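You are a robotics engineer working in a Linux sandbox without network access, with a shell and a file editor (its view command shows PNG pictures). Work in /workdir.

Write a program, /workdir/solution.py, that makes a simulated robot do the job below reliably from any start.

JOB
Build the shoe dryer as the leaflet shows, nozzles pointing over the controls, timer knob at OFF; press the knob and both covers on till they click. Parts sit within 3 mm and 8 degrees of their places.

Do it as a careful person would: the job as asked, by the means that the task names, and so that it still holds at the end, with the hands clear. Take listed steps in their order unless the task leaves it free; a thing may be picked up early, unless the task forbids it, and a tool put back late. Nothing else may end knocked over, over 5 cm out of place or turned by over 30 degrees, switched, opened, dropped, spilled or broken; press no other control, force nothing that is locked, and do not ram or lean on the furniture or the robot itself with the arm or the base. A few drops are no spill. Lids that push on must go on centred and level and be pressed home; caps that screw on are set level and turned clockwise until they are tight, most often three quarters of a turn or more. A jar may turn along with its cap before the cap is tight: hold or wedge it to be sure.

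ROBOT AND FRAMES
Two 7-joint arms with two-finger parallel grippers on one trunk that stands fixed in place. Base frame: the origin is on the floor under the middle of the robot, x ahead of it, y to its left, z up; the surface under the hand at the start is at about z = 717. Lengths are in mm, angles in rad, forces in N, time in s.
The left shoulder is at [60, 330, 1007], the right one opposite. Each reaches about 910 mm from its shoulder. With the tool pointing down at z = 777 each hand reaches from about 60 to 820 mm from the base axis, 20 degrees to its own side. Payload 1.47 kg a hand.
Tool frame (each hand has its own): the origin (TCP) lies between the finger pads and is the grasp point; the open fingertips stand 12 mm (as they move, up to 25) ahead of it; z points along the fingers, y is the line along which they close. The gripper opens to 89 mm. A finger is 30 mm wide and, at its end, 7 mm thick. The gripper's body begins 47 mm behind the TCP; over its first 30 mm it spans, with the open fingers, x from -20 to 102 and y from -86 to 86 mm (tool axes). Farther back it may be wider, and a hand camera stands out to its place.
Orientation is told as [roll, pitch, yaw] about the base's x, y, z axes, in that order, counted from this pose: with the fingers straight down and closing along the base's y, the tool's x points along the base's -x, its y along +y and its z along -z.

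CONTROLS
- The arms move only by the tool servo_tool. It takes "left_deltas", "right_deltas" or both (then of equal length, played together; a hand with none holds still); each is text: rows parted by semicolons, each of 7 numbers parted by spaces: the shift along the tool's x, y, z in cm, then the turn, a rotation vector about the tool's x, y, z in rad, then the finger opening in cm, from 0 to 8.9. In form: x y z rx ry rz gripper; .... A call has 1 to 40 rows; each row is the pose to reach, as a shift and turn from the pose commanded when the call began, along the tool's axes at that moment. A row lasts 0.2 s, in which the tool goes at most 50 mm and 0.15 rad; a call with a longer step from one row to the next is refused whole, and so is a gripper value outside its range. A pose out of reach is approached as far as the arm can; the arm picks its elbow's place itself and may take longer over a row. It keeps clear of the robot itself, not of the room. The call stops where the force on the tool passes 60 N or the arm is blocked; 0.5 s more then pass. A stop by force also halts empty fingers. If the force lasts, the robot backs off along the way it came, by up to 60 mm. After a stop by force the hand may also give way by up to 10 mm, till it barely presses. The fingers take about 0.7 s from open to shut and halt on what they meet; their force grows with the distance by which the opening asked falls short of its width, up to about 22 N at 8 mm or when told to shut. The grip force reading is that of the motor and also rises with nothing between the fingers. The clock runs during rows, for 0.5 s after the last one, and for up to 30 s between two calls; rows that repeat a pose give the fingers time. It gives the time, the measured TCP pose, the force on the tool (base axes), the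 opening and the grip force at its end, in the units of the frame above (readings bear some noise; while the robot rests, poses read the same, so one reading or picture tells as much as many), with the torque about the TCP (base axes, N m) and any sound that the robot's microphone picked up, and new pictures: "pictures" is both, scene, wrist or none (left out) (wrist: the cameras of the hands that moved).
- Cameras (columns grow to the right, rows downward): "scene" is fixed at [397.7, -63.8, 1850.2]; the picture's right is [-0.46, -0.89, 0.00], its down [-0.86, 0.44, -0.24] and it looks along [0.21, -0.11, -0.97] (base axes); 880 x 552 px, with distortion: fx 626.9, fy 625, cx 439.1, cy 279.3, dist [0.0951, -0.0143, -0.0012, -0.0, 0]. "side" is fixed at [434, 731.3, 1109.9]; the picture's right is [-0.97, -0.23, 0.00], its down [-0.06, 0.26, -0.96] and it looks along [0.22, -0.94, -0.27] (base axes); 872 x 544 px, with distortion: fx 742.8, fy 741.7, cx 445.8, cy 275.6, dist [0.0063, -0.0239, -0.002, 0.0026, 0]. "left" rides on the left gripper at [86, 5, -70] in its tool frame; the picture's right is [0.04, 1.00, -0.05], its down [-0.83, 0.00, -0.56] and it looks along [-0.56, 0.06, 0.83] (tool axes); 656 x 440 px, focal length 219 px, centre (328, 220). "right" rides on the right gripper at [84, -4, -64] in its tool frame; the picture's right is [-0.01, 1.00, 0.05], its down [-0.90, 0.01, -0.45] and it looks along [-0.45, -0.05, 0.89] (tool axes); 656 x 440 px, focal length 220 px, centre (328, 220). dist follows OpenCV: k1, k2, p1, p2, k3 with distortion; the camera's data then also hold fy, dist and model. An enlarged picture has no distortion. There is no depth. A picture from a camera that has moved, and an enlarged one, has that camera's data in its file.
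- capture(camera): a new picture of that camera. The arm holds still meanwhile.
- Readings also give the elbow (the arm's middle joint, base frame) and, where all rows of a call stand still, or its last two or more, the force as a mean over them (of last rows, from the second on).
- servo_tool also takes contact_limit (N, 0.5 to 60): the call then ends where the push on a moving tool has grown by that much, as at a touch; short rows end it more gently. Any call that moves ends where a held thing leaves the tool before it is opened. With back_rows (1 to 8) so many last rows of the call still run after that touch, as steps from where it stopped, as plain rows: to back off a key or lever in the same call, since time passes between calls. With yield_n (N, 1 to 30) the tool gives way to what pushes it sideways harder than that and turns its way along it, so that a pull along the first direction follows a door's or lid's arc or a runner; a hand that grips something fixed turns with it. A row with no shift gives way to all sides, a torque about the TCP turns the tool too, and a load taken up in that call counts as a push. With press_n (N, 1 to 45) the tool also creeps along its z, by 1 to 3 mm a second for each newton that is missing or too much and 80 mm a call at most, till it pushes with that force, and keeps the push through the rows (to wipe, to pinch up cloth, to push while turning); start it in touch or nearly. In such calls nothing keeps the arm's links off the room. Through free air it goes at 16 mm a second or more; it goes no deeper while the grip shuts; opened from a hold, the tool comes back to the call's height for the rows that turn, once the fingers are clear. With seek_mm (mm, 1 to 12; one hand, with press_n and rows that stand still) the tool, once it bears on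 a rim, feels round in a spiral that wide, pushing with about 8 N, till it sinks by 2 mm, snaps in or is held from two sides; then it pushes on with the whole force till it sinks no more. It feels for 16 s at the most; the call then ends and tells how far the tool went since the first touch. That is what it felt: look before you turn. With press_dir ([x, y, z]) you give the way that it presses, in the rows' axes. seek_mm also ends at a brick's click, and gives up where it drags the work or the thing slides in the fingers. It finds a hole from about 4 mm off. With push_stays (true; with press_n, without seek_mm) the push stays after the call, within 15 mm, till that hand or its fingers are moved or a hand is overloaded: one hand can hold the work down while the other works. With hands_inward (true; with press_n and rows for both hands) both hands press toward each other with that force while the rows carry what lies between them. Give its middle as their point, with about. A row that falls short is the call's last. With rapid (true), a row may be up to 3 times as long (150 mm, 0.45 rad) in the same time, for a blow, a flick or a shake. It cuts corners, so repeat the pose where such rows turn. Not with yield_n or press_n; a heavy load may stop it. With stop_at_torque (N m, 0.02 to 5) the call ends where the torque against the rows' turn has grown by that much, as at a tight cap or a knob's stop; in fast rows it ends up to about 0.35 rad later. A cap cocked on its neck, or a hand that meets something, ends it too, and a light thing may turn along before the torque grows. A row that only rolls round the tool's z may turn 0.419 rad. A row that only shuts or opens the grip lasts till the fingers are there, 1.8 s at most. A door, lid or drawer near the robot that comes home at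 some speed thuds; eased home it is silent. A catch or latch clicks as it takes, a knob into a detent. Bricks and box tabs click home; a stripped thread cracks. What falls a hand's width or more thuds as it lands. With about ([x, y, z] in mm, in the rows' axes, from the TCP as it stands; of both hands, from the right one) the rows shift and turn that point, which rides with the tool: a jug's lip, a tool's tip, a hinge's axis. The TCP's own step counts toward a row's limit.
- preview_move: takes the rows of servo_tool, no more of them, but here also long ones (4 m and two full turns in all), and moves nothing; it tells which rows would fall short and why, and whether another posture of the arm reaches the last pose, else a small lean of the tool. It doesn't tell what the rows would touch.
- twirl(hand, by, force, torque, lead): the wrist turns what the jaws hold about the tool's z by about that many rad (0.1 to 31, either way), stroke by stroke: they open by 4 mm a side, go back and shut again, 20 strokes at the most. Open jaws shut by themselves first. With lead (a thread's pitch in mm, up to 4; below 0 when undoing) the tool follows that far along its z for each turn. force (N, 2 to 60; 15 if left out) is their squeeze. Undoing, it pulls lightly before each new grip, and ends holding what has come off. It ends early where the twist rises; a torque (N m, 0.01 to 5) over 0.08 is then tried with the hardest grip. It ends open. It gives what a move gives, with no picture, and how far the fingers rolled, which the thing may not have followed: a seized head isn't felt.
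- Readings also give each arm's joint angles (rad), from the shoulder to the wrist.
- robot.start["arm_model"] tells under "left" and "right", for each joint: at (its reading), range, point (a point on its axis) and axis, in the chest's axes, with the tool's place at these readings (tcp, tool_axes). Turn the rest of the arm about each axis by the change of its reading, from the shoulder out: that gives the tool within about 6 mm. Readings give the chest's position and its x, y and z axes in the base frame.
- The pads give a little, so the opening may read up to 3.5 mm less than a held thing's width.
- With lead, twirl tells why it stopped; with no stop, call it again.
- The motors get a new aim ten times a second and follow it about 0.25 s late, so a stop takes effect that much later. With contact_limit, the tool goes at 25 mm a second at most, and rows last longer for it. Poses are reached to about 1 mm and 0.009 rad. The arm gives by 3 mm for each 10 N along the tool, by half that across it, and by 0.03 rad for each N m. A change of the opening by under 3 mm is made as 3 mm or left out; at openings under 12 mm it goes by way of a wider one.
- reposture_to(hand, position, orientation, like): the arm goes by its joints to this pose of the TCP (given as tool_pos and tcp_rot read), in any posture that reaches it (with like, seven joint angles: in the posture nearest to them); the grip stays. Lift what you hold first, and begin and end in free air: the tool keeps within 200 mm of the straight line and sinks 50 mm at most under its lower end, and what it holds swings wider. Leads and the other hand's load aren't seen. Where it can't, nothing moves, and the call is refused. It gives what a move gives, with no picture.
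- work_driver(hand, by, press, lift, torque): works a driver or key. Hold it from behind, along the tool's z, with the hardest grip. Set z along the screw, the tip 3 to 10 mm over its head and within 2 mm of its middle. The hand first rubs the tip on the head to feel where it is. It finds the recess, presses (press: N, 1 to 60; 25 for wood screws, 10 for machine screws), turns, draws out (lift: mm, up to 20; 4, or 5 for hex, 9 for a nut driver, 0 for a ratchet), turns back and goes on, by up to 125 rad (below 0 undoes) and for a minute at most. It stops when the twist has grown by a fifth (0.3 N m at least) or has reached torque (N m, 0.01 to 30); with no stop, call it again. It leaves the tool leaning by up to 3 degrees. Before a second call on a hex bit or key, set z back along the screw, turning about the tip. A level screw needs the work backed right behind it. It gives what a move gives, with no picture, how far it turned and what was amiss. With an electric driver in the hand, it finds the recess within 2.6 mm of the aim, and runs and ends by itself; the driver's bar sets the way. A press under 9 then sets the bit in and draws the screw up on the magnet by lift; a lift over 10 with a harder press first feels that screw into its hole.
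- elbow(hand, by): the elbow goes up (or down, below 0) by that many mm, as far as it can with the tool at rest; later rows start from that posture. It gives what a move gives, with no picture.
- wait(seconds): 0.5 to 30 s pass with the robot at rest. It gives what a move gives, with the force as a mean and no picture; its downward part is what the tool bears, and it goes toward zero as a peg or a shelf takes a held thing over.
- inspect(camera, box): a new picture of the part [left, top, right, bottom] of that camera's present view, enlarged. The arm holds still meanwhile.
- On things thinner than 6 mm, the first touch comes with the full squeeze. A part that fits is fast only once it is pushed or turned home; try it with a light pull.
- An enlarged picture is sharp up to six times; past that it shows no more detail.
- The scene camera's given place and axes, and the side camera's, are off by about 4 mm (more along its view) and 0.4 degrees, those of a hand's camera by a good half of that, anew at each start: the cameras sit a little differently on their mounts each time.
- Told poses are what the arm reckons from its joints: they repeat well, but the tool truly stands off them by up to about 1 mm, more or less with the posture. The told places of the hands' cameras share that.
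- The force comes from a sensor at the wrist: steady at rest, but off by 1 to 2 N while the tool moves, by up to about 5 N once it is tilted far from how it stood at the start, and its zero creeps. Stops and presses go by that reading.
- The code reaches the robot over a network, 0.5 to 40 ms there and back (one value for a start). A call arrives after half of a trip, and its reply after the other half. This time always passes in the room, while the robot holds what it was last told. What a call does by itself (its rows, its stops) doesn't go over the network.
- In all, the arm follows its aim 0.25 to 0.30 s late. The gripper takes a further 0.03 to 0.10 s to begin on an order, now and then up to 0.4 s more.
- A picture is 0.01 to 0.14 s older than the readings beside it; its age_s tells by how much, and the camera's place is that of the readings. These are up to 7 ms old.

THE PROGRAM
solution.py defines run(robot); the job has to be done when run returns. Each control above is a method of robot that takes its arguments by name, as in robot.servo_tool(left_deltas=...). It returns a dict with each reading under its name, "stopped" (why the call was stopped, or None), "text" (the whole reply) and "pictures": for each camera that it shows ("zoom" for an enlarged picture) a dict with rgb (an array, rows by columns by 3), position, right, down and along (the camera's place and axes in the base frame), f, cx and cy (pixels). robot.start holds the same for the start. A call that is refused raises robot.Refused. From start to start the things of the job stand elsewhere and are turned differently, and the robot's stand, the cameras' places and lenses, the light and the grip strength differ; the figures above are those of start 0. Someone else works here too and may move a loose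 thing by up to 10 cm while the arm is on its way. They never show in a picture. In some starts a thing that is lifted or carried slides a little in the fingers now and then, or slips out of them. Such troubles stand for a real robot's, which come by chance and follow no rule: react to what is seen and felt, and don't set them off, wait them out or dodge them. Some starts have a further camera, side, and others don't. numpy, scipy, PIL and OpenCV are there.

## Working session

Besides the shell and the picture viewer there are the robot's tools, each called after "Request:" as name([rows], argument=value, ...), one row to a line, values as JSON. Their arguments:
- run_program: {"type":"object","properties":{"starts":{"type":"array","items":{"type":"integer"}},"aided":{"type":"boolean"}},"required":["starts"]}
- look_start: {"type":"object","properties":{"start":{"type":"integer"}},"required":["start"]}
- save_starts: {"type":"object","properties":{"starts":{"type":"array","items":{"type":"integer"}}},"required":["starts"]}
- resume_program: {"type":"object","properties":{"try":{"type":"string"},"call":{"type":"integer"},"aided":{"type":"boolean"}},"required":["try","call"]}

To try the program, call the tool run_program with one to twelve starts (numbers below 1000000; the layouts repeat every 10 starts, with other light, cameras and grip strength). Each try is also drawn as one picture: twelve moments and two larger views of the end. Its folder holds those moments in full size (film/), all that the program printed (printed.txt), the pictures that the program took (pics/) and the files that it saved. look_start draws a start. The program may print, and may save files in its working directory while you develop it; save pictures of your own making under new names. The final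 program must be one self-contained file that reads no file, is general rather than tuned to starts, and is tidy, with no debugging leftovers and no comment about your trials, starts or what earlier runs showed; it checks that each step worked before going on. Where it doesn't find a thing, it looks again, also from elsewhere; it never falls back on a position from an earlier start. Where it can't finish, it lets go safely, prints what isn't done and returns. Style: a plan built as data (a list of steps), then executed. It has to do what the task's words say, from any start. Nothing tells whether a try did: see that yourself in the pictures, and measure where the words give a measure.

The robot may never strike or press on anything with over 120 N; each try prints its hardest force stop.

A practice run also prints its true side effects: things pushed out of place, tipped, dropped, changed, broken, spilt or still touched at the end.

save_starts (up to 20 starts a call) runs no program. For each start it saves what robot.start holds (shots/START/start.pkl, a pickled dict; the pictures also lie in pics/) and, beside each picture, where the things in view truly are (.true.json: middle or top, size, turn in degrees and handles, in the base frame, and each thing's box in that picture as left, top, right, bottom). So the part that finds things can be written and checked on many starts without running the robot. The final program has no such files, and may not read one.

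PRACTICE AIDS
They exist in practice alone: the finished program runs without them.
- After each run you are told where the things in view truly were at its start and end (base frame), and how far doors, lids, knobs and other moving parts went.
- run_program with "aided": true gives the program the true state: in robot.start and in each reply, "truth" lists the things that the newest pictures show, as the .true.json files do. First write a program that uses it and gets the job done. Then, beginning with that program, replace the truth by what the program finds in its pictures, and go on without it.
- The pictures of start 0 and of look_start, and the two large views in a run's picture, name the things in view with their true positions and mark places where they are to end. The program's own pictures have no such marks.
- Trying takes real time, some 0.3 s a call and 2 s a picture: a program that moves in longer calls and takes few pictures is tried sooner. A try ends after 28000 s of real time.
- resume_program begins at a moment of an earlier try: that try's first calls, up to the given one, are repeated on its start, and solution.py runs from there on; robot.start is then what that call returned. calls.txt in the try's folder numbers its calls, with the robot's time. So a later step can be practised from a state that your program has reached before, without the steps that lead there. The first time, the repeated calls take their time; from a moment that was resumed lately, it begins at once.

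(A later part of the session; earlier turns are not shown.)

```bash
cd /workdir && echo '{}' > dev/cfg.json; head -40 runs/032_start237/log.txt | cut -c1-230; grep -n "TROUBLE\|FITTED" runs/032_start237/log.txt; for s in 230 231 228; do echo == $s; grep -n -B7 "TROUBLE" runs/031_start$s/log.txt | cut -c1-250 | head -60; done
```

```text
 701 reposture right -1.83 -0.01 253.70 2.01 419.02 4.26 t=704.9
 702    #568 t=706 r 2  at [ 299.6 -330.5 1016.9] err [-0.3 -0.5  0.1] 0.003 o 30.00 F [-0.5  0.   0.1] elb 2  
 703   base 0.87 [ 0.37  0.02 -0.  ] 0.10
 705   review drip cup True 0.95 412.87 [ 0.58 -0.    0.01]
 707   review drip cup False 0.04 458.23 [0.01 0.34 0.  ]
 708 ==== turn 0 call 575 done 8 missing ['peg', 'peg']
 708 MOVE drip cup right cost 3.56 lean 11>0 w 55.48 open [71. 64.] tips [0.  0.  2.9] from [ 663.8 -491.   793.8] yaw 101.4 tilt 11.1 to seat [ 661.5 -507.   783.3] yaw -121.4 tilt 0.0 short 0
 711    #576 t=711 r 6  at [ 390.  -367.2  977.8] err [ 0.7  0.1 -0.3] 0.002 o 70.80 F [-0.8  0.  -0.4] elb 16  
 711    #577 t=712 r 6  at [ 487.2 -407.8  935.8] err [ 0.3  0.2 -0.1] 0.004 o 70.80 F [-0.8  0.4  0.3] elb 7  
 712 reposture right 0.21 0.01 7.58 0.51 0.41 0.20 t=713.6
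 713    #579 t=715 r 6  at [ 584.7 -448.3  894. ] err [0.3 0.3 0.3] 0.002 o 70.80 F [-0.7  0.6  0.4] elb 1  
 714    #580 t=717 r 5  at [ 657.4 -479.2  861.7] err [-0.2 -0.1 -0.4] 0.005 o 70.80 F [-0.6  0.5 -0.1] elb 19  
 716   close drip cup 0.41 392.90 0.63 [ 0.32 -1.36 -0.38] [ 664.1 -492.3  793.4] yaw 97.4 tilt 17.6 5 
 725      found drip cup True 1 0.84 0.97 341.06 [ 663.4 -491.8  800.5] yaw 100.1 tilt 37.9
 726 MOVE drip cup right cost 4.24 lean 19>19 w 55.48 open [65. 64.] tips [10.1 -2.7  7.1] from [ 663.4 -491.8  800.5] yaw 100.1 tilt 37.9 to seat [ 661.5 -507.   783.3] yaw 58.6 tilt 0.0 short 0
 732    #582 t=730 r 6  at [ 656.8 -474.5  862.1] err [-0.1  0.3 -0.2] 0.003 o 65.90 F [-0.7  0.6  0.1] elb 7  
 733    #583 t=732 r 6  at [ 656.  -470.1  862.6] err [-0.1  0.   0.1] 0.004 o 65.90 F [-0.9  0.8  0.6] elb 4  
 734    #584 t=734 r 6  at [ 654.6 -465.   862.5] err [-0.8  0.4 -0.2] 0.002 o 65.90 F [-0.5  1.   0.2] elb 14  
 735    #585 t=735 r 6  at [ 654.6 -460.7  862.8] err [ 0.  -0.  -0.1] 0.003 o 65.90 F [-0.7  0.8  0.2] elb 24  
 735 reposture right 0.24 0.05 24.69 4.58 0.32 0.19 t=736.6
 736    #587 t=738 r 2  at [ 654.9 -460.4  863.6] err [ 0.5 -0.9  0.7] 0.004 o 65.90 F [0.2 0.3 0.5] elb 7  
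 736   close drip cup 0.94 457.30 0.29 [ 0.74 -1.28  0.14] [ 664.2 -493.1  800.6] yaw 100.1 tilt 37.9 6 
 740 MOVE drip cup right cost 4.24 lean 19>19 w 55.48 open [65. 64.] tips [10.1 -2.7  7.1] from [ 663.4 -491.8  800.5] yaw 100.1 tilt 37.9 to seat [ 661.5 -507.   783.3] yaw 58.6 tilt 0.0 short 0
 742    #589 t=742 r 2  at [ 656.8 -463.8  852.8] err [-0.1 -0.1 -0.8] 0.004 o 65.90 F [-0.8  1.3 -0.2] elb 8  
 744    #590 t=745 r 10 {'contact_limit': 5} at [ 661.4 -473.8  820.9] err [-0.4  0.1 -0.4] 0.003 o 65.90 F [-0.8  0.9  0.6] elb 6  
 747    #591 t=746 r 1  at [ 661.4 -473.7  821.1] err [-0.4  0.2 -0.2] 0.003 o 53.50 F [-0.9  1.   0.7] elb 6  
 749    #592 t=748 r 7 {'contact_limit': 20} at [ 661.7 -474.1  851.4] err [-0.1 -0.2  0.1] 0.003 o 53.50 F [-0.5  1.1  0.3] elb 7  
 749   in hand drip cup 0.92 421.76 0.28 [1.15 0.22 0.41] [-1.13 -0.83  0.12] 7 
 751    #594 t=749 r 2  at [ 662.  -479.4  851. ] err [0.  0.6 0.4] 0.002 o 53.50 F [-0.9  1.1  0. ] elb 11  
 752    #595 t=750 r 3  at [ 662.8 -491.4  849.5] err [0.5 0.7 0.3] 0.004 o 53.50 F [-1.   0.3  0.3] elb 22  
 753 reposture right 0.20 0.06 22.73 6.87 0.84 0.14 t=751.4
 754    #597 t=752 r 2  at [ 663.1 -500.2  849.1] err [ 0.6 -0.   0.8] 0.003 o 53.50 F [-1.4 -0.3  0. ] elb 12  
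 755    #598 t=754 r 2  at [ 663.1 -506.3  847.9] err [ 0.4 -0.   0.3] 0.003 o 53.50 F [-1.6 -0.3  0.1] elb 16  
 756   seat base 0.91 898.49 0.15 [ 0.86 -0.01 -0.55] [ 0.01 -0.06  0.13] 8
 756   in hand drip cup 0.93 843.13 0.20 [-0.64 -0.22  0.29] [ 0.07 -0.21  0.02] 9 
 758    #602 t=755 r 3  at [ 663.7 -506.5  839.1] err [ 0.2 -0.4 -0.1] 0.005 o 53.50 F [-1.6 -0.3  0.2] elb 16  
 763    #603 t=759 r 16 {'contact_limit': 6} at [ 664.  -506.   810.8] err [0.5 0.1 1.5] 0.005 o 53.50 F [-2.9  0.1  3.8] elb 18  
 763   lowered 28.39 0.09
 765    #604 t=760 r 1  at [ 664.  -505.8  808.9] err [ 0.5  0.3 -0.4] 0.005 o 64.00 F [-1.3  0.2  0.6] elb 20  
 766    #605 t=761 r 6  at [ 652.6 -517.4  851.6] err [0.2 0.4 0.3] 0.004 o 64.00 F [-1.3 -0.5  0.4] elb 17  
43: 768 FITTED drip cup False
77: 810 FITTED drip cup False
== 230
159- 271    #139 t=197 r 6  at [ 490.7 -180.2  848.3] err [ 0.5  0.2 -0. ] 0.007 o 29.90 F [0.  0.  0.5] elb 4  
160- 271    #140 t=198 r 3  at [ 532.4 -147.7  811.3] err [ 0.8  0.2 -0.3] 0.006 o 29.90 F [ 0.5 -0.6  0.5] elb 9  
161- 273   close fan wheel 0.83 558.93 0.45 [ 0.32 -0.21 -0.8 ] [ 531.9 -148.1  724.8] yaw 0.2 tilt 0.1 10 
162- 273 MOVE fan wheel right cost 5.26 lean 0>0 w 13.64 open [30. 19.] tips [ 0.   0.  16.1] from [ 531.6 -147.9  725.6] yaw 0.5 tilt 0.0 to seat [ 708.6 -218.6  750.1] yaw 106.9 tilt 0.0 short 9
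163- 275    #142 t=200 r 2  at [ 531.8 -147.9  801.8] err [-0.2  0.2  0.1] 0.006 o 29.90 F [0.  0.  0.3] elb 9  
164- 277    #143 t=203 r 10 {'contact_limit': 5} at [ 532.1 -148.3  765.9] err [-0.1 -0.  -0.6] 0.001 o 29.90 F [0.3 0.  0.3] elb 10  
165- 278    #144 t=204 r 1  at [ 532.1 -148.3  766.3] err [-0.1 -0.  -0.2] 0.001 o 3.70 F [ 0.  -0.2  0.6] elb 10  
166: 278 TROUBLE the fingers missed the fan wheel
--
505- 721 ==== turn 10 call 462 done 9 missing ['peg']
506- 724    #463 t=567 l 5  at [440.8 290.4 955.7] err [ 0.5  0.9 -0. ] 0.009 o 0.00 F [0.4 0.2 0.2] elb 18  
507- 724    #464 t=568 l 4  at [565.9 254.9 899.8] err [ 0.9  1.5 -1.3] 0.010 o 0.00 F [-0.2 -0.3 -0.1] elb 5  
508- 725 reposture left -0.20 0.01 5.65 0.72 2.43 0.22 t=569.5
509- 726    #466 t=571 l 3  at [658.9 226.  860.2] err [ 0.3 -0.3 -0. ] 0.004 o 0.00 F [ 0.   0.1 -0.4] elb 5  
510- 727    #467 t=572 l 6  at [830.1 176.2 785.8] err [ 0.  -0.4  0.6] 0.008 o 0.00 F [-0.2 -1.7 -0.4] elb 12  
511- 728   close drip cup 0.89 380.73 0.44 [ 0.69 -0.34 -0.27] [871.  125.1 725.3] yaw 115.6 tilt 0.1 83 
512: 728 TROUBLE no drip cup could be found and taken
== 231
285- 466    #287 t=356 l 6  at [690.8 343.4 938.4] err [-3.1  0.9 -1.9] 0.008 o 70.00 F [ 0.6 -0.2 -0.3] elb 0  
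286- 467    #288 t=358 l 6  at [780.1 345.6 852.1] err [0.6 0.4 0.3] 0.003 o 70.00 F [ 0.   0.  -0.1] elb 3  
287- 467    #289 t=359 l 2  at [780.  346.1 809.6] err [0.5 0.9 0.9] 0.001 o 70.00 F [ 0.5 -0.1  0.4] elb 2  
288- 468   close intake cover 0.97 883.97 0.25 [ 0.29  0.06 -0.78] [790.9 345.7 736. ] yaw 3.5 tilt 0.2 47 
289- 468 MOVE intake cover left cost 3.77 lean 9>10 w 54.18 open [70. 63.] tips [ 0.4 -0.   6. ] from [790.6 345.7 736.7] yaw 2.4 tilt 0.1 to seat [718.   85.3 781.8] yaw 4.8 tilt 0.0 short 0
290- 469    #291 t=360 l 2  at [782.3 345.8 800.1] err [0.7 0.7 1.1] 0.002 o 70.00 F [ 0.7 -0.4  0.3] elb 3  
291- 473    #292 t=363 l 11 {'contact_limit': 5} at [787.7 345.7 773.2] err [0.9 0.9 9.9] 0.006 o 70.00 F [0.7 0.1 2.2] elb 2 stopped in row 11 (left hand): the force on the tool changed by as much as was asked; the commanded pose now lies on the row
292: 473 TROUBLE the fingers met something on their way to the intake cover
--
721- 992    #699 t=806 r 7 {'contact_limit': 20} at [ 700.3 -157.7  800.2] err [-0.3  0.1 -0.5] 0.005 o 38.10 F [-1.   0.9 -0.1] elb 8  
722- 992   in hand nozzle 0.89 236.01 0.32 [ 0.45  0.07 -0.83] [-1.04  2.97 -0.7 ] 148 
723- 995    #701 t=808 r 6  at [ 696.6 -175.3  811.3] err [-0.2 -0.5  0.1] 0.004 o 38.10 F [-0.8  0.7  0.2] elb 4  
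724- 997    #702 t=810 r 6  at [ 692.1 -192.4  822.1] err [-0.5  0.9 -0.6] 0.006 o 38.10 F [-1.   0.8  0.2] elb 16  
725- 999    #703 t=812 r 6  at [ 688.  -212.1  833.3] err [-0.4 -0.3 -1. ] 0.003 o 38.10 F [-0.5  0.6 -0.2] elb 28  
726-1000 reposture right 0.26 0.20 28.00 21.56 2.40 0.07 t=812.5
727-1001    #705 t=814 r 5  at [ 683.4 -225.7  840.3] err [-1.9 -0.  -2.6] 0.006 o 28.60 F [-0.7  0.5  0.1] elb 27  
728:1001 TROUBLE the part slipped out of the fingers
--
918-1253    #885 t=1037 r 6  at [ 465.6 -260.5  943.7] err [-0.9  0.9 -0. ] 0.007 o 0.00 F [-0.6  0.8 -0.7] elb 4  
919-1255    #886 t=1038 r 6  at [ 647.4 -186.3  864.4] err [-0.6  0.3  0.4] 0.007 o 0.00 F [-1.   0.8 -0.8] elb 9  
920-1256    #887 t=1040 r 2  at [ 693.1 -168.   844.7] err [-0.3 -0.1  0.7] 0.007 o 0.00 F [-0.6  0.8 -0.9] elb 9  
921-1256   close nozzle 0.91 276.88 0.49 [ 0.02  0.5  -0.3 ] [ 720.6 -185.5  778. ] yaw 8.4 tilt 139.5 185 
922-1259      found nozzle False 1 0.52 0.52 250.48 [ 720.6 -186.9  749.6] yaw -171.0 tilt 59.5
923-1263      found nozzle True 1 0.86 0.91 276.72 [ 720.6 -185.5  778.2] yaw 8.4 tilt 139.7
924-1263      found nozzle True 1 0.86 0.91 276.44 [ 720.6 -185.4  778.3] yaw 8.5 tilt 139.7
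925:1263 TROUBLE no nozzle could be found and taken
== 228
899-1181   review nozzle True 0.93 217.79 [0.55 0.12 0.05]
900-1181   review long tube True 0.76 175.95 [ 0.13 -0.2   0.  ]
901-1181 ==== turn 20 call 858 done 17 missing []
902-1203    #859 t=1031 l 6  at [465.2 295.9 931.3] err [ 1.6 -1.2 -0.6] 0.006 o 0.00 F [ 0.4 -0.5 -0.3] elb 1  
903-1205    #860 t=1033 l 6  at [642.2 261.3 841.1] err [0.2 0.2 1.8] 0.007 o 0.00 F [ 0.  -0.4 -0.4] elb 0  
904-1206    #861 t=1034 l 2  at [687.  251.4 817.8] err [ 0.4 -0.8  1.6] 0.005 o 0.00 F [0.4 0.2 0.1] elb 2  
905-1206   close nozzle 0.79 249.69 0.71 [0.12 0.84 0.32] [729.  309.8 732.8] yaw 53.1 tilt 83.9 164 
906:1206 TROUBLE no nozzle could be found and taken
--
948-1280   review nozzle False 0.15 342.30 [-4.83  0.53 -0.  ]
949-1281 ==== turn 22 call 904 done 17 missing []
950-1305    #905 t=1117 l 5  at [396.4 227.6 954.1] err [-0.2 -0.8 -0.4] 0.002 o 0.00 F [ 0.2 -0.5 -0.7] elb 22  
951-1305 reposture left 0.19 0.01 22.88 1.23 1.58 0.19 t=1118.1
952-1307    #907 t=1121 l 6  at [525.4  93.7 872.2] err [0.1 0.8 0.8] 0.004 o 0.00 F [ 0.1 -0.4 -0.4] elb 8  
953-1308    #908 t=1122 l 4  at [600.3  14.5 822.5] err [-0.1  0.6 -0.4] 0.007 o 0.00 F [ 0.  -0.5 -0.7] elb 11  
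954-1308   close nozzle 0.78 234.81 0.59 [-0.45  0.13 -1.  ] [635.1 -18.  731.5] yaw -85.5 tilt 84.3 171 
955:1308 TROUBLE no nozzle could be found and taken
--
1001-1380   review nozzle False 0.14 342.47 [-4.83 -1.22  0.  ]
1002-1380 ==== turn 24 call 954 done 17 missing []
1003-1402    #955 t=1206 l 5  at [396.6 229.2 954.5] err [-0.2  0.4  0. ] 0.005 o 0.00 F [-0.1 -0.5 -0.4] elb 22  
1004-1403 reposture left 0.19 0.01 22.88 1.04 0.20 0.20 t=1207.0
1005-1404    #957 t=1210 l 6  at [525.4  93.3 870.8] err [-0.5 -0.5 -0.6] 0.003 o 0.00 F [ 0.1 -0.4 -0.6] elb 8  
1006-1406    #958 t=1212 l 4  at [600.9  14.8 823. ] err [-0.4 -0.2  0.1] 0.004 o 0.00 F [ 0.  -0.4 -0.6] elb 11  
1007-1406   close nozzle 0.78 235.32 0.59 [-0.42  0.27 -1.18] [636.1 -16.6 731.3] yaw -84.7 tilt 84.1 177 
1008:1406 TROUBLE no nozzle could be found and taken
```

```bash
cd /workdir && cp -r src bak/src_15; sed -n 166,180p runs/031_start230/log.txt | cut -c1-220; echo; sed -n 292,303p runs/031_start231/log.txt | cut -c1-220; echo; sed -n 901,1100p runs/031_start228/log.txt | grep -v "^ *[0-9]*    #\|reposture\|review" | cut -c1-240
```

```text
 278 TROUBLE the fingers missed the fan wheel
 278    #145 t=205 r 1  at [ 532.1 -148.3  766.3] err [-0.1 -0.  -0.2] 0.001 o 13.60 F [ 0.1 -0.2  0.6] elb 10  
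 280    #146 t=207 r 6  at [ 532.9 -148.1  811.7] err [0.4 0.1 0.2] 0.001 o 13.60 F [0.1 0.2 0.4] elb 9  
 281    #147 t=208 r 6  at [ 440.5 -219.8  892. ] err [-0.7 -0.3 -0.3] 0.004 o 29.70 F [0.  0.1 0.4] elb 5  
 282    #148 t=210 r 6  at [ 340.5 -297.2  980.5] err [-1.   0.2  0.1] 0.007 o 29.70 F [-0.2  0.6  0.3] elb 19  
 283    #149 t=211 r 3  at [ 300.  -329.8 1017.4] err [0.  0.  0.3] 0.004 o 29.70 F [0.3 0.4 0.2] elb 58  
 283 reposture right -0.18 -0.03 58.92 10.33 0.20 0.21 t=212.1
 284   base 0.93 [ 0.02  0.02 -0.  ] 0.03
 287   review fan wheel False 0.07 625.43 [-0.91 -1.43 -0.  ]
 287      found fan wheel False 1 0.73 0.73 621.12 [ 583.2 -200.6  725.6] yaw 2.4 tilt 0.0
 287 ==== turn 2 call 153 done 1 missing ['peg']
 292 MOVE fan wheel right cost 5.26 lean 0>0 w 13.64 open [30. 19.] tips [ 0.   0.  16.1] from [ 583.2 -200.6  725.6] yaw 2.4 tilt 0.0 to seat [ 708.6 -218.6  750.1] yaw 16.9 tilt 0.0 short 9
 295    #154 t=219 r 6  at [ 441.9 -265.   914.2] err [ 0.3  0.2 -0.2] 0.006 o 29.70 F [0.6 0.  0.5] elb 4  
 296    #155 t=221 r 6  at [ 582.7 -200.7  810.8] err [-0.6 -0.  -0.8] 0.007 o 29.70 F [ 0.4 -0.6  0.4] elb 11  
 298   close fan wheel 0.83 561.20 0.45 [ 0.5   0.23 -0.65] [ 583.7 -200.4  724.9] yaw 2.1 tilt 0.3 12 

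 473 TROUBLE the fingers met something on their way to the intake cover
 476    #293 t=366 l 9  at [786.6 345.5 852.1] err [-1.1 -0.2 -1.1] 0.003 o 70.00 F [ 0.8 -0.1  0.1] elb 3  
 478    #294 t=368 l 6  at [673.6 340.5 908.2] err [-0.3 -1.5 -2.3] 0.006 o 29.90 F [0.9 0.  0.4] elb 1  
 479    #295 t=370 l 6  at [477.6 333.4 962.4] err [-1.3 -2.4 -3.6] 0.007 o 29.90 F [0.5 0.4 0.1] elb 3  
 480    #296 t=372 l 6  at [ 300.5  330.3 1017.5] err [0.4 0.3 0.7] 0.003 o 29.90 F [0.8 0.1 0.3] elb 10  
 481   base 0.96 [ 0.19  0.06 -0.  ] 0.01
 483   review intake cover False 0.02 891.06 [ 1.64 -2.7   0.  ]
 483   review long tube False 0.94 339.02 [ 0.22 -0.01 -0.  ]
 485 ==== turn 6 call 300 done 5 missing ['peg']
 486 MOVE intake cover left cost 4.10 lean 9>10 w 54.18 open [70. 63.] tips [ 0.3 -0.3  6. ] from [791.1 282.8 736.7] yaw -2.0 tilt 0.1 to seat [718.   85.3 781.8] yaw 49.8 tilt 0.0 short 0
 488    #301 t=376 l 6  at [489.5 314.7 982.2] err [-0.5 -0.   2. ] 0.004 o 70.00 F [ 0.4 -0.1  0.2] elb 1  
 489    #302 t=378 l 6  at [697.2 298.4 941.4] err [0.  0.4 1.1] 0.004 o 70.00 F [ 0.7 -0.2  0.1] elb 3  

1181 ==== turn 20 call 858 done 17 missing []
1206   close nozzle 0.79 249.69 0.71 [0.12 0.84 0.32] [729.  309.8 732.8] yaw 53.1 tilt 83.9 164 
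1206 TROUBLE no nozzle could be found and taken
1211   base 0.97 [-0.21  0.13 -0.  ] 0.24
1212 ==== turn 21 call 868 done 17 missing []
1229 MOVE nozzle left cost 9.19 lean 13>56 w 22.36 open [38. 27.] tips [ 9.2  0.  14.3] from [729.  309.8 732.8] yaw 53.1 tilt 83.9 to board [625.7 -28.2 731.1] yaw -131.6 tilt 64.1 short 0.00
1241   close nozzle 0.91 203.65 0.72 [-0.3  -1.   -2.33] [728.7 308.8 730.5] yaw 40.3 tilt 83.4 166 
1243 MOVE nozzle left cost 8.70 lean 13>56 w 22.36 open [38. 27.] tips [ 9.2  0.  14.3] from [728.7 308.8 732.3] yaw 40.3 tilt 83.4 to board [625.7 -28.2 731.1] yaw -131.6 tilt 64.1 short 0.00
1250   in hand nozzle 0.89 139.45 0.73 [-0.72 -0.75  0.18] [ 0.18  1.04 -1.18] 167 
1259   in hand nozzle 0.86 141.43 0.68 [-0.43  0.14 -0.4 ] [-0.3   0.27 -0.03] 168 
1278   base 0.98 [-0.21  0.13 -0.  ] 0.24
1281 ==== turn 22 call 904 done 17 missing []
1308   close nozzle 0.78 234.81 0.59 [-0.45  0.13 -1.  ] [635.1 -18.  731.5] yaw -85.5 tilt 84.3 171 
1308 TROUBLE no nozzle could be found and taken
1313   base 0.98 [-0.21  0.13 -0.  ] 0.24
1314 ==== turn 23 call 915 done 17 missing []
1330 MOVE nozzle left cost 9.15 lean 14>56 w 22.36 open [38. 27.] tips [ 9.2  0.  14.3] from [635.1 -18.  732.9] yaw -85.5 tilt 84.3 to board [625.7 -28.2 731.1] yaw -131.6 tilt 64.1 short 0.00
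1341   close nozzle 0.86 202.60 0.83 [ 0.2   0.48 -2.74] [635.3 -17.5 730.2] yaw -90.6 tilt 82.7 173 
1341 MOVE nozzle left cost 9.15 lean 14>56 w 22.36 open [38. 27.] tips [ 9.2  0.  14.3] from [635.1 -18.  732.9] yaw -85.5 tilt 84.3 to board [625.7 -28.2 731.1] yaw -131.6 tilt 64.1 short 0.00
1349   in hand nozzle 0.87 147.01 0.74 [ 0.07 -0.57  0.56] [-0.88  1.28 -1.47] 174 
1362   in hand nozzle 0.84 146.44 0.66 [ 0.54  0.2  -0.37] [-0.42  0.91  0.48] 175 
1378   base 0.98 [-0.21  0.13 -0.  ] 0.23
1380 ==== turn 24 call 954 done 17 missing []
1406   close nozzle 0.78 235.32 0.59 [-0.42  0.27 -1.18] [636.1 -16.6 731.3] yaw -84.7 tilt 84.1 177 
1406 TROUBLE no nozzle could be found and taken
1410   base 0.98 [-0.21  0.13 -0.  ] 0.24
1412 ==== turn 25 call 965 done 17 missing []
1429 MOVE nozzle right cost 9.37 lean 14>56 w 22.36 open [38. 27.] tips [ 9.2  0.  14.3] from [636.1 -16.6 732.7] yaw -84.7 tilt 84.1 to board [597.2 -41.2 731.1] yaw -176.6 tilt 64.1 short 0.00
1443   close nozzle 0.93 313.59 0.55 [-0.04 -1.45 -1.95] [636.1 -18.1 730.7] yaw -78.5 tilt 85.1 179 
1445 MOVE nozzle right cost 8.94 lean 15>56 w 22.36 open [38. 27.] tips [ 9.2  0.  14.3] from [636.1 -18.1 733.5] yaw -78.5 tilt 85.1 to board [597.2 -41.2 731.1] yaw -176.6 tilt 64.1 short 0.00
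1454   in hand nozzle 0.95 295.95 0.34 [1.93 0.07 1.14] [-0.51  0.84  0.44] 180 
1462   in hand nozzle 0.93 295.97 0.34 [-0.39 -0.25  0.12] [-0.34 -0.07  0.03] 181 
1485   base 0.98 [-0.21  0.13 -0.  ] 0.23
1488 ==== turn 26 call 1006 done 17 missing []
1488 MOVE nozzle left cost 8.11 lean 51>9 w 37.20 open [53. 53.] tips [  0. -21.  54.] from [586.9 -45.1 726.4] yaw -177.5 tilt 61.1 to holder [668.4 262.2 720.5] yaw -176.5 tilt 0.0 short 0.00
1494   close nozzle 0.88 308.01 0.36 [-0.02 -0.32 -0.79] [586.9 -45.4 725.6] yaw -177.4 tilt 60.8 183 
1494 MOVE nozzle left cost 8.11 lean 51>9 w 37.20 open [53. 53.] tips [  0. -21.  54.] from [586.9 -45.1 726.4] yaw -177.5 tilt 61.1 to holder [668.4 262.2 720.5] yaw -176.5 tilt 0.0 short 0.00
1500   in hand nozzle 0.93 282.69 0.24 [-0.83  0.25  0.63] [-0.4  -0.34 -0.12] 184 
1509   seat holder 0.80 343.66 0.55 [ 0.11 -0.02 -0.09] [-0.04 -0.1  -0.22] 185
1510   in hand nozzle 0.90 410.12 0.22 [ 0.12 -0.11  0.41] [-0.02  0.04 -0.31] 186 
1518   lowered 19.32 -1.31
1526   base 0.97 [-0.21  0.13 -0.  ] 0.24
1529 ==== turn 27 call 1041 done 17 missing []
1529 MOVE nozzle left cost 3.41 lean 30>29 w 37.20 open [53. 46.] tips [  0.  -12.8  44.5] from [668.4 262.3 719.1] yaw -177.1 tilt 0.2 to seat [806.4  85.5 882.3] yaw -86.6 tilt 0.0 short 0
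1533   close nozzle 0.97 264.39 0.51 [0.2  0.43 0.55] [668.6 262.7 719.6] yaw -176.8 tilt 1.0 189 
1533 MOVE nozzle left cost 2.93 lean 30>29 w 37.20 open [53. 46.] tips [  0.  -12.8  44.5] from [668.6 262.7 720.2] yaw -176.8 tilt 1.0 to seat [806.4  85.5 882.3] yaw -86.6 tilt 0.0 short 0
```

Request:
run_program(starts=[243,246,247,249,240,241,245,248])

```text
start 243: the program ran to its end; ended at 1078 s after 911 calls; force stops 0; side effects: none; picture: runs/033_start243/film.png
truly, at the start (base frame, mm): fan wheel middle [607.0, 10.0, 736.0], turned 101.0 degrees; air filter middle [544.0, -76.0, 730.0], turned 11.0 degrees; cedar block middle [780.0, -351.0, 734.0], turned -94.0 degrees; drip cup middle [583.0, 190.0, 729.0], turned -68.0 degrees; long air tube middle [769.0, 72.0, 791.0], turned 81.0 degrees; toe nozzle middle [867.0, 203.0, 731.0], turned 127.0 degrees; drip cup middle [527.0, 58.0, 726.0], turned -62.0 degrees; long air tube middle [682.0, 85.0, 791.0], turned 84.0 degrees; toe nozzle middle [683.0, 229.0, 731.0], turned -98.0 degrees; drip cup middle [546.0, -542.0, 726.0], turned -2.0 degrees; short air tube middle [703.0, -522.0, 762.0], turned 86.0 degrees; toe nozzle middle [726.0, -438.0, 731.0], turned 0.0 degrees; drip cup middle [489.0, -401.0, 729.0], turned -119.0 degrees; short air tube middle [607.0, -233.0, 762.0], turned 19.0 degrees; toe nozzle middle [616.0, -481.0, 731.0], turned 88.0 degrees; intake cover middle [620.0, -80.0, 732.0], turned 180.0 degrees
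truly, at the end (base frame, mm): fan wheel middle [708.0, -140.0, 751.0], turned 135.0 degrees; air filter middle [708.0, -140.0, 774.0], turned 133.0 degrees; cedar block middle [694.0, -226.0, 771.0], turned -99.0 degrees; drip cup middle [785.0, -116.0, 776.0], turned -99.0 degrees; long air tube middle [796.0, -45.0, 840.0], turned 81.0 degrees; toe nozzle middle [777.0, -42.0, 930.0], turned -99.0 degrees; drip cup middle [763.0, -258.0, 776.0], turned 81.0 degrees; long air tube middle [785.0, -115.0, 840.0], turned 81.0 degrees; toe nozzle middle [744.0, -255.0, 872.0], turned -99.0 degrees; drip cup middle [774.0, -187.0, 776.0], turned 81.0 degrees; short air tube middle [774.0, -186.0, 811.0], turned 81.0 degrees; toe nozzle middle [766.0, -112.0, 930.0], turned -99.0 degrees; drip cup middle [796.0, -44.0, 776.0], turned 81.0 degrees; short air tube middle [763.0, -258.0, 811.0], turned 81.0 degrees; toe nozzle middle [755.0, -183.0, 872.0], turned -99.0 degrees; intake cover middle [708.0, -140.0, 778.0], turned 121.0 degrees
Trying anew: the timer knob is not home.
The shoe dryer is built.

start 246: the program ran to its end; ended at 1117 s after 993 calls; force stops 0; side effects: none; picture: runs/033_start246/film.png
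truly, at the start (base frame, mm): fan wheel middle [516.0, 123.0, 735.0], turned 151.0 degrees; air filter middle [539.0, -145.0, 730.0], turned 77.0 degrees; cedar block middle [562.0, 41.0, 737.0], turned -122.0 degrees; drip cup middle [632.0, 41.0, 732.0], turned 94.0 degrees; long air tube middle [732.0, 179.0, 791.0], turned 83.0 degrees; toe nozzle middle [724.0, 333.0, 741.0], turned 23.0 degrees; drip cup middle [795.0, 327.0, 732.0], turned 51.0 degrees; long air tube middle [662.0, 200.0, 791.0], turned 94.0 degrees; toe nozzle middle [656.0, 298.0, 762.0], turned -176.0 degrees; drip cup middle [578.0, -311.0, 732.0], turned -9.0 degrees; short air tube middle [753.0, -368.0, 764.0], turned 17.0 degrees; toe nozzle middle [814.0, -224.0, 734.0], turned -173.0 degrees; drip cup middle [681.0, -432.0, 724.0], turned -94.0 degrees; short air tube middle [597.0, -434.0, 755.0], turned 103.0 degrees; toe nozzle middle [722.0, -229.0, 740.0], turned 121.0 degrees; intake cover middle [511.0, 241.0, 731.0], turned 99.0 degrees
truly, at the end (base frame, mm): fan wheel middle [732.0, -5.0, 754.0], turned -26.0 degrees; air filter middle [732.0, -5.0, 775.0], turned -68.0 degrees; cedar block middle [738.0, -88.0, 772.0], turned -86.0 degrees; drip cup middle [799.0, 34.0, 777.0], turned 94.0 degrees; long air tube middle [795.0, 103.0, 838.0], turned 93.0 degrees; toe nozzle middle [781.0, 33.0, 925.0], turned -87.0 degrees; drip cup middle [795.0, 102.0, 777.0], turned 94.0 degrees; long air tube middle [799.0, 34.0, 838.0], turned 94.0 degrees; toe nozzle middle [785.0, -36.0, 869.0], turned -86.0 degrees; drip cup middle [804.0, -35.0, 777.0], turned -86.0 degrees; short air tube middle [803.0, -35.0, 811.0], turned 94.0 degrees; toe nozzle middle [776.0,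 101.0, 925.0], turned -87.0 degrees; drip cup middle [808.0, -103.0, 777.0], turned -86.0 degrees; short air tube middle [808.0, -103.0, 811.0], turned -86.0 degrees; toe nozzle middle [790.0, -105.0, 869.0], turned -86.0 degrees; intake cover middle [732.0, -5.0, 779.0], turned 12.0 degrees
The shoe dryer is built.

start 247: the program ran to its end; ended at 1384 s after 1120 calls; force stops 0; side effects: none; picture: runs/033_start247/film.png
truly, at the start (base frame, mm): fan wheel middle [556.0, -180.0, 749.0], turned 9.0 degrees; air filter middle [650.0, -198.0, 743.0], turned 136.0 degrees; cedar block middle [586.0, -551.0, 747.0], turned -57.0 degrees; drip cup middle [616.0, -55.0, 739.0], turned -25.0 degrees; long air tube middle [808.0, -197.0, 805.0], turned 58.0 degrees; toe nozzle middle [883.0, -48.0, 744.0], turned 14.0 degrees; drip cup middle [538.0, -293.0, 742.0], turned -49.0 degrees; long air tube middle [733.0, -149.0, 805.0], turned 58.0 degrees; toe nozzle middle [789.0, -60.0, 774.0], turned 148.0 degrees; drip cup middle [297.0, -625.0, 742.0], turned 141.0 degrees; short air tube middle [522.0, -509.0, 775.0], turned -74.0 degrees; toe nozzle middle [495.0, -716.0, 744.0], turned 47.0 degrees; drip cup middle [428.0, -393.0, 742.0], turned 59.0 degrees; short air tube middle [584.0, -380.0, 775.0], turned 56.0 degrees; toe nozzle middle [437.0, -615.0, 774.0], turned -32.0 degrees; intake cover middle [691.0, -10.0, 744.0], turned 21.0 degrees
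truly, at the end (base frame, mm): fan wheel middle [665.0, -371.0, 765.0], turned -63.0 degrees; air filter middle [665.0, -371.0, 787.0], turned -66.0 degrees; drip cup middle [708.0, -442.0, 789.0], turned 58.0 degrees; long air tube middle [786.0, -317.0, 855.0], turned 58.0 degrees; toe nozzle middle [731.0, -369.0, 948.0], turned -123.0 degrees; drip cup middle [747.0, -379.0, 789.0], turned 58.0 degrees; long air tube middle [747.0, -379.0, 856.0], turned 58.0 degrees; toe nozzle middle [652.0, -493.0, 888.0], turned -122.0 degrees; drip cup middle [787.0, -317.0, 789.0], turned -122.0 degrees; short air tube middle [669.0, -504.0, 826.0], turned 58.0 degrees; toe nozzle middle [770.0, -307.0, 948.0], turned -122.0 degrees; drip cup middle [669.0, -504.0, 789.0], turned 58.0 degrees; short air tube middle [708.0, -441.0, 826.0], turned 57.0 degrees; toe nozzle middle [692.0, -431.0, 888.0], turned -123.0 degrees; intake cover middle [665.0, -371.0, 792.0], turned 52.0 degrees; cedar cover middle [617.0, -446.0, 792.0], turned 58.0 degrees
Trying anew: the part slipped out of the fingers.
Trying anew: the part slipped out of the fingers.
Trying anew: the part slipped out of the fingers.
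Trying anew: no nozzle could be found and taken.
The shoe dryer is built.

start 249: the program ran to its end; ended at 1576 s after 1204 calls; force stops 0; side effects: none; picture: runs/033_start249/film.png
truly, at the start (base frame, mm): fan wheel middle [594.0, 257.0, 732.0], turned -135.0 degrees; air filter middle [516.0, 156.0, 724.0], turned 139.0 degrees; cedar block middle [851.0, -63.0, 730.0], turned -159.0 degrees; drip cup middle [502.0, 330.0, 726.0], turned -106.0 degrees; long air tube middle [702.0, 373.0, 786.0], turned 101.0 degrees; toe nozzle middle [698.0, 442.0, 732.0], turned -162.0 degrees; drip cup middle [482.0, 503.0, 726.0], turned -138.0 degrees; long air tube middle [619.0, 356.0, 786.0], turned 101.0 degrees; toe nozzle middle [600.0, 454.0, 756.0], turned -169.0 degrees; drip cup middle [537.0, 4.0, 722.0], turned -132.0 degrees; short air tube middle [652.0, -41.0, 757.0], turned -17.0 degrees; toe nozzle middle [830.0, -186.0, 728.0], turned 101.0 degrees; drip cup middle [619.0, -297.0, 717.0], turned 27.0 degrees; short air tube middle [686.0, -226.0, 757.0], turned -166.0 degrees; toe nozzle middle [711.0, -108.0, 736.0], turned -18.0 degrees; intake cover middle [631.0, 76.0, 728.0], turned 32.0 degrees
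truly, at the end (base frame, mm): fan wheel middle [719.0, 160.0, 747.0], turned 128.0 degrees; air filter middle [719.0, 160.0, 769.0], turned 79.0 degrees; cedar block middle [736.0, 77.0, 766.0], turned -79.0 degrees; drip cup middle [781.0, 207.0, 771.0], turned 102.0 degrees; long air tube middle [768.0, 276.0, 834.0], turned -78.0 degrees; toe nozzle middle [790.0, 68.0, 865.0], turned -79.0 degrees; drip cup middle [809.0, 71.0, 771.0], turned -79.0 degrees; long air tube middle [781.0, 208.0, 834.0], turned -79.0 degrees; toe nozzle middle [776.0, 135.0, 865.0], turned -78.0 degrees; drip cup middle [795.0, 139.0, 771.0], turned -79.0 degrees; short air tube middle [795.0, 139.0, 805.0], turned 101.0 degrees; toe nozzle middle [763.0, 204.0, 921.0], turned -79.0 degrees; drip cup middle [768.0, 276.0, 771.0], turned 101.0 degrees; short air tube middle [808.0, 71.0, 805.0], turned -79.0 degrees; toe nozzle middle [749.0, 272.0, 921.0], turned -79.0 degrees; intake cover middle [719.0, 160.0, 773.0], turned 9.0 degrees
Trying anew: the part slipped out of the fingers.
Trying anew: the part slipped out of the fingers.
Trying anew: the part slipped out of the fingers.
Trying anew: no nozzle could be found and taken.
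Trying anew: the part slipped out of the fingers.
Trying anew: the part slipped out of the fingers.
Trying anew: no nozzle could be found and taken.
Trying anew: the part slipped out of the fingers.
The shoe dryer is built.

start 240: the program ran to its end; ended at 1175 s after 966 calls; force stops 0; side effects: none; picture: runs/033_start240/film.png
truly, at the start (base frame, mm): fan wheel middle [532.0, -148.0, 738.0], turned 60.0 degrees; air filter middle [497.0, -197.0, 729.0], turned 158.0 degrees; cedar block middle [642.0, -604.0, 736.0], turned -1.0 degrees; drip cup middle [871.0, 125.0, 731.0], turned -64.0 degrees; long air tube middle [763.0, -6.0, 793.0], turned 73.0 degrees; toe nozzle middle [807.0, 86.0, 763.0], turned 167.0 degrees; drip cup middle [595.0, 102.0, 731.0], turned 103.0 degrees; long air tube middle [700.0, 6.0, 793.0], turned 81.0 degrees; toe nozzle middle [735.0, 102.0, 739.0], turned -11.0 degrees; drip cup middle [496.0, -424.0, 731.0], turned -91.0 degrees; short air tube middle [573.0, -422.0, 764.0], turned -13.0 degrees; toe nozzle middle [662.0, -536.0, 763.0], turned -13.0 degrees; drip cup middle [442.0, -558.0, 731.0], turned 111.0 degrees; short air tube middle [719.0, -463.0, 764.0], turned -101.0 degrees; toe nozzle middle [578.0, -516.0, 763.0], turned -13.0 degrees; intake cover middle [588.0, -288.0, 734.0], turned -35.0 degrees
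truly, at the end (base frame, mm): fan wheel middle [707.0, -218.0, 754.0], turned 77.0 degrees; air filter middle [708.0, -218.0, 776.0], turned -94.0 degrees; cedar block middle [688.0, -303.0, 773.0], turned -103.0 degrees; drip cup middle [802.0, -130.0, 778.0], turned -103.0 degrees; long air tube middle [802.0, -129.0, 842.0], turned 77.0 degrees; toe nozzle middle [767.0, -194.0, 932.0], turned -103.0 degrees; drip cup middle [770.0, -269.0, 778.0], turned 77.0 degrees; long air tube middle [786.0, -199.0, 842.0], turned 77.0 degrees; toe nozzle middle [783.0, -125.0, 932.0], turned -103.0 degrees; drip cup middle [754.0, -338.0, 778.0], turned 77.0 degrees; short air tube middle [754.0, -338.0, 813.0], turned -103.0 degrees; toe nozzle middle [751.0, -264.0, 874.0], turned -103.0 degrees; drip cup middle [786.0, -200.0, 778.0], turned -103.0 degrees; short air tube middle [770.0, -269.0, 813.0], turned -103.0 degrees; toe nozzle middle [735.0, -334.0, 874.0], turned -103.0 degrees; intake cover middle [707.0, -218.0, 780.0], turned -65.0 degrees
Trying anew: the timer knob sits askew.
Trying anew: the part slipped out of the fingers.
Trying anew: no drip cup could be found and taken.
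The shoe dryer is built.

start 241: the program ran to its end; ended at 1020 s after 879 calls; force stops 0; side effects: none; picture: runs/033_start241/film.png
truly, at the start (base frame, mm): fan wheel middle [535.0, 204.0, 750.0], turned 112.0 degrees; air filter middle [581.0, 22.0, 744.0], turned -86.0 degrees; cedar block middle [652.0, 138.0, 748.0], turned -78.0 degrees; drip cup middle [564.0, 93.0, 743.0], turned 126.0 degrees; long air tube middle [705.0, 297.0, 804.0], turned 88.0 degrees; toe nozzle middle [645.0, 453.0, 743.0], turned -1.0 degrees; drip cup middle [517.0, 415.0, 743.0], turned 21.0 degrees; long air tube middle [660.0, 271.0, 804.0], turned 107.0 degrees; toe nozzle middle [634.0, 394.0, 774.0], turned -175.0 degrees; drip cup middle [614.0, -232.0, 743.0], turned -69.0 degrees; short air tube middle [762.0, -255.0, 775.0], turned 145.0 degrees; toe nozzle middle [868.0, -221.0, 741.0], turned 72.0 degrees; drip cup middle [661.0, -350.0, 735.0], turned 27.0 degrees; short air tube middle [557.0, -42.0, 775.0], turned -94.0 degrees; toe nozzle middle [708.0, -184.0, 751.0], turned -135.0 degrees; intake cover middle [791.0, 345.0, 746.0], turned 10.0 degrees
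truly, at the end (base frame, mm): fan wheel middle [718.0, 85.0, 765.0], turned 7.0 degrees; air filter middle [718.0, 85.0, 787.0], turned -169.0 degrees; cedar block middle [726.0, 0.0, 784.0], turned -85.0 degrees; drip cup middle [793.0, 56.0, 789.0], turned 95.0 degrees; long air tube middle [781.0, 196.0, 852.0], turned 94.0 degrees; toe nozzle middle [768.0, 124.0, 940.0], turned -85.0 degrees; drip cup middle [787.0, 126.0, 789.0], turned 95.0 degrees; long air tube middle [787.0, 126.0, 852.0], turned 95.0 degrees; toe nozzle middle [774.0, 54.0, 883.0], turned -86.0 degrees; drip cup middle [781.0, 196.0, 789.0], turned -85.0 degrees; short air tube middle [798.0, -14.0, 824.0], turned 95.0 degrees; toe nozzle middle [762.0, 194.0, 940.0], turned -86.0 degrees; drip cup middle [798.0, -14.0, 789.0], turned 95.0 degrees; short air tube middle [792.0, 56.0, 824.0], turned -86.0 degrees; toe nozzle middle [780.0, -16.0, 883.0], turned -86.0 degrees; intake cover middle [718.0, 85.0, 791.0], turned 49.0 degrees
Trying anew: the fingers met something on their way to the intake cover.
The shoe dryer is built.

start 245: the program ran to its end; ended at 1358 s after 1112 calls; force stops 0; side effects: none; picture: runs/033_start245/film.png
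truly, at the start (base frame, mm): fan wheel middle [442.0, 501.0, 733.0], turned 98.0 degrees; air filter middle [509.0, 235.0, 731.0], turned 38.0 degrees; cedar block middle [752.0, -251.0, 726.0], turned 31.0 degrees; drip cup middle [634.0, 134.0, 730.0], turned 58.0 degrees; long air tube middle [699.0, 380.0, 790.0], turned -76.0 degrees; toe nozzle middle [724.0, 444.0, 740.0], turned -79.0 degrees; drip cup middle [545.0, 83.0, 730.0], turned -148.0 degrees; long air tube middle [615.0, 366.0, 790.0], turned 100.0 degrees; toe nozzle middle [546.0, 499.0, 732.0], turned -24.0 degrees; drip cup middle [548.0, 12.0, 730.0], turned -155.0 degrees; short air tube middle [605.0, -249.0, 762.0], turned 4.0 degrees; toe nozzle middle [904.0, -120.0, 728.0], turned 110.0 degrees; drip cup middle [675.0, -274.0, 722.0], turned 94.0 degrees; short air tube middle [711.0, -169.0, 762.0], turned -61.0 degrees; toe nozzle middle [788.0, -30.0, 733.0], turned 30.0 degrees; intake cover middle [489.0, 402.0, 733.0], turned -159.0 degrees
truly, at the end (base frame, mm): fan wheel middle [710.0, 166.0, 752.0], turned -54.0 degrees; air filter middle [710.0, 166.0, 774.0], turned 140.0 degrees; cedar block middle [725.0, 82.0, 771.0], turned 100.0 degrees; drip cup middle [798.0, 75.0, 776.0], turned -80.0 degrees; long air tube middle [773.0, 213.0, 839.0], turned -80.0 degrees; toe nozzle middle [743.0, 279.0, 926.0], turned -80.0 degrees; drip cup middle [774.0, 213.0, 776.0], turned -80.0 degrees; long air tube middle [762.0, 282.0, 838.0], turned 100.0 degrees; toe nozzle middle [767.0, 140.0, 870.0], turned -80.0 degrees; drip cup middle [786.0, 144.0, 776.0], turned -80.0 degrees; short air tube middle [786.0, 144.0, 810.0], turned 100.0 degrees; toe nozzle middle [755.0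, 209.0, 927.0], turned -80.0 degrees; drip cup middle [762.0, 282.0, 776.0], turned 100.0 degrees; short air tube middle [798.0, 75.0, 810.0], turned 100.0 degrees; toe nozzle middle [780.0, 72.0, 870.0], turned -80.0 degrees; intake cover middle [710.0, 166.0, 778.0], turned -32.0 degrees
Trying anew: no nozzle could be found and taken.
The shoe dryer is built.

start 248: the program ran to its end; ended at 1329 s after 1063 calls; force stops 0; side effects: none; picture: runs/033_start248/film.png
truly, at the start (base frame, mm): fan wheel middle [580.0, 292.0, 732.0], turned -106.0 degrees; air filter middle [645.0, -36.0, 727.0], turned 175.0 degrees; cedar block middle [604.0, -293.0, 731.0], turned -124.0 degrees; drip cup middle [667.0, 373.0, 724.0], turned 147.0 degrees; long air tube middle [756.0, 188.0, 785.0], turned 93.0 degrees; toe nozzle middle [719.0, 278.0, 736.0], turned 52.0 degrees; drip cup middle [531.0, 149.0, 723.0], turned 98.0 degrees; long air tube middle [673.0, 183.0, 785.0], turned 93.0 degrees; toe nozzle middle [667.0, 281.0, 756.0], turned -177.0 degrees; drip cup middle [566.0, -193.0, 726.0], turned -7.0 degrees; short air tube middle [871.0, -388.0, 757.0], turned 43.0 degrees; toe nozzle middle [760.0, -271.0, 734.0], turned 12.0 degrees; drip cup middle [585.0, -382.0, 726.0], turned 26.0 degrees; short air tube middle [861.0, -271.0, 757.0], turned -159.0 degrees; toe nozzle middle [702.0, -399.0, 724.0], turned 31.0 degrees; intake cover middle [538.0, -25.0, 725.0], turned -164.0 degrees
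truly, at the end (base frame, mm): fan wheel middle [743.0, -22.0, 747.0], turned 125.0 degrees; air filter middle [743.0, -22.0, 769.0], turned 106.0 degrees; cedar block middle [748.0, -106.0, 766.0], turned -87.0 degrees; drip cup middle [811.0, 16.0, 770.0], turned 93.0 degrees; long air tube middle [806.0, 85.0, 832.0], turned 93.0 degrees; toe nozzle middle [788.0, 83.0, 919.0], turned -86.0 degrees; drip cup middle [807.0, 84.0, 770.0], turned 93.0 degrees; long air tube middle [811.0, 16.0, 832.0], turned 93.0 degrees; toe nozzle middle [796.0, -54.0, 863.0], turned -86.0 degrees; drip cup middle [815.0, -52.0, 771.0], turned -87.0 degrees; short air tube middle [814.0, -53.0, 804.0], turned 94.0 degrees; toe nozzle middle [792.0, 15.0, 919.0], turned -87.0 degrees; drip cup middle [818.0, -121.0, 771.0], turned 93.0 degrees; short air tube middle [819.0, -121.0, 804.0], turned -87.0 degrees; toe nozzle middle [800.0, -122.0, 863.0], turned -87.0 degrees; intake cover middle [743.0, -22.0, 773.0], turned 99.0 degrees
Trying anew: the part slipped out of the fingers.
Trying anew: no nozzle could be found and taken.
Trying anew: no nozzle could be found and taken.
Trying anew: no nozzle could be found and taken.
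The shoe dryer is built.
```

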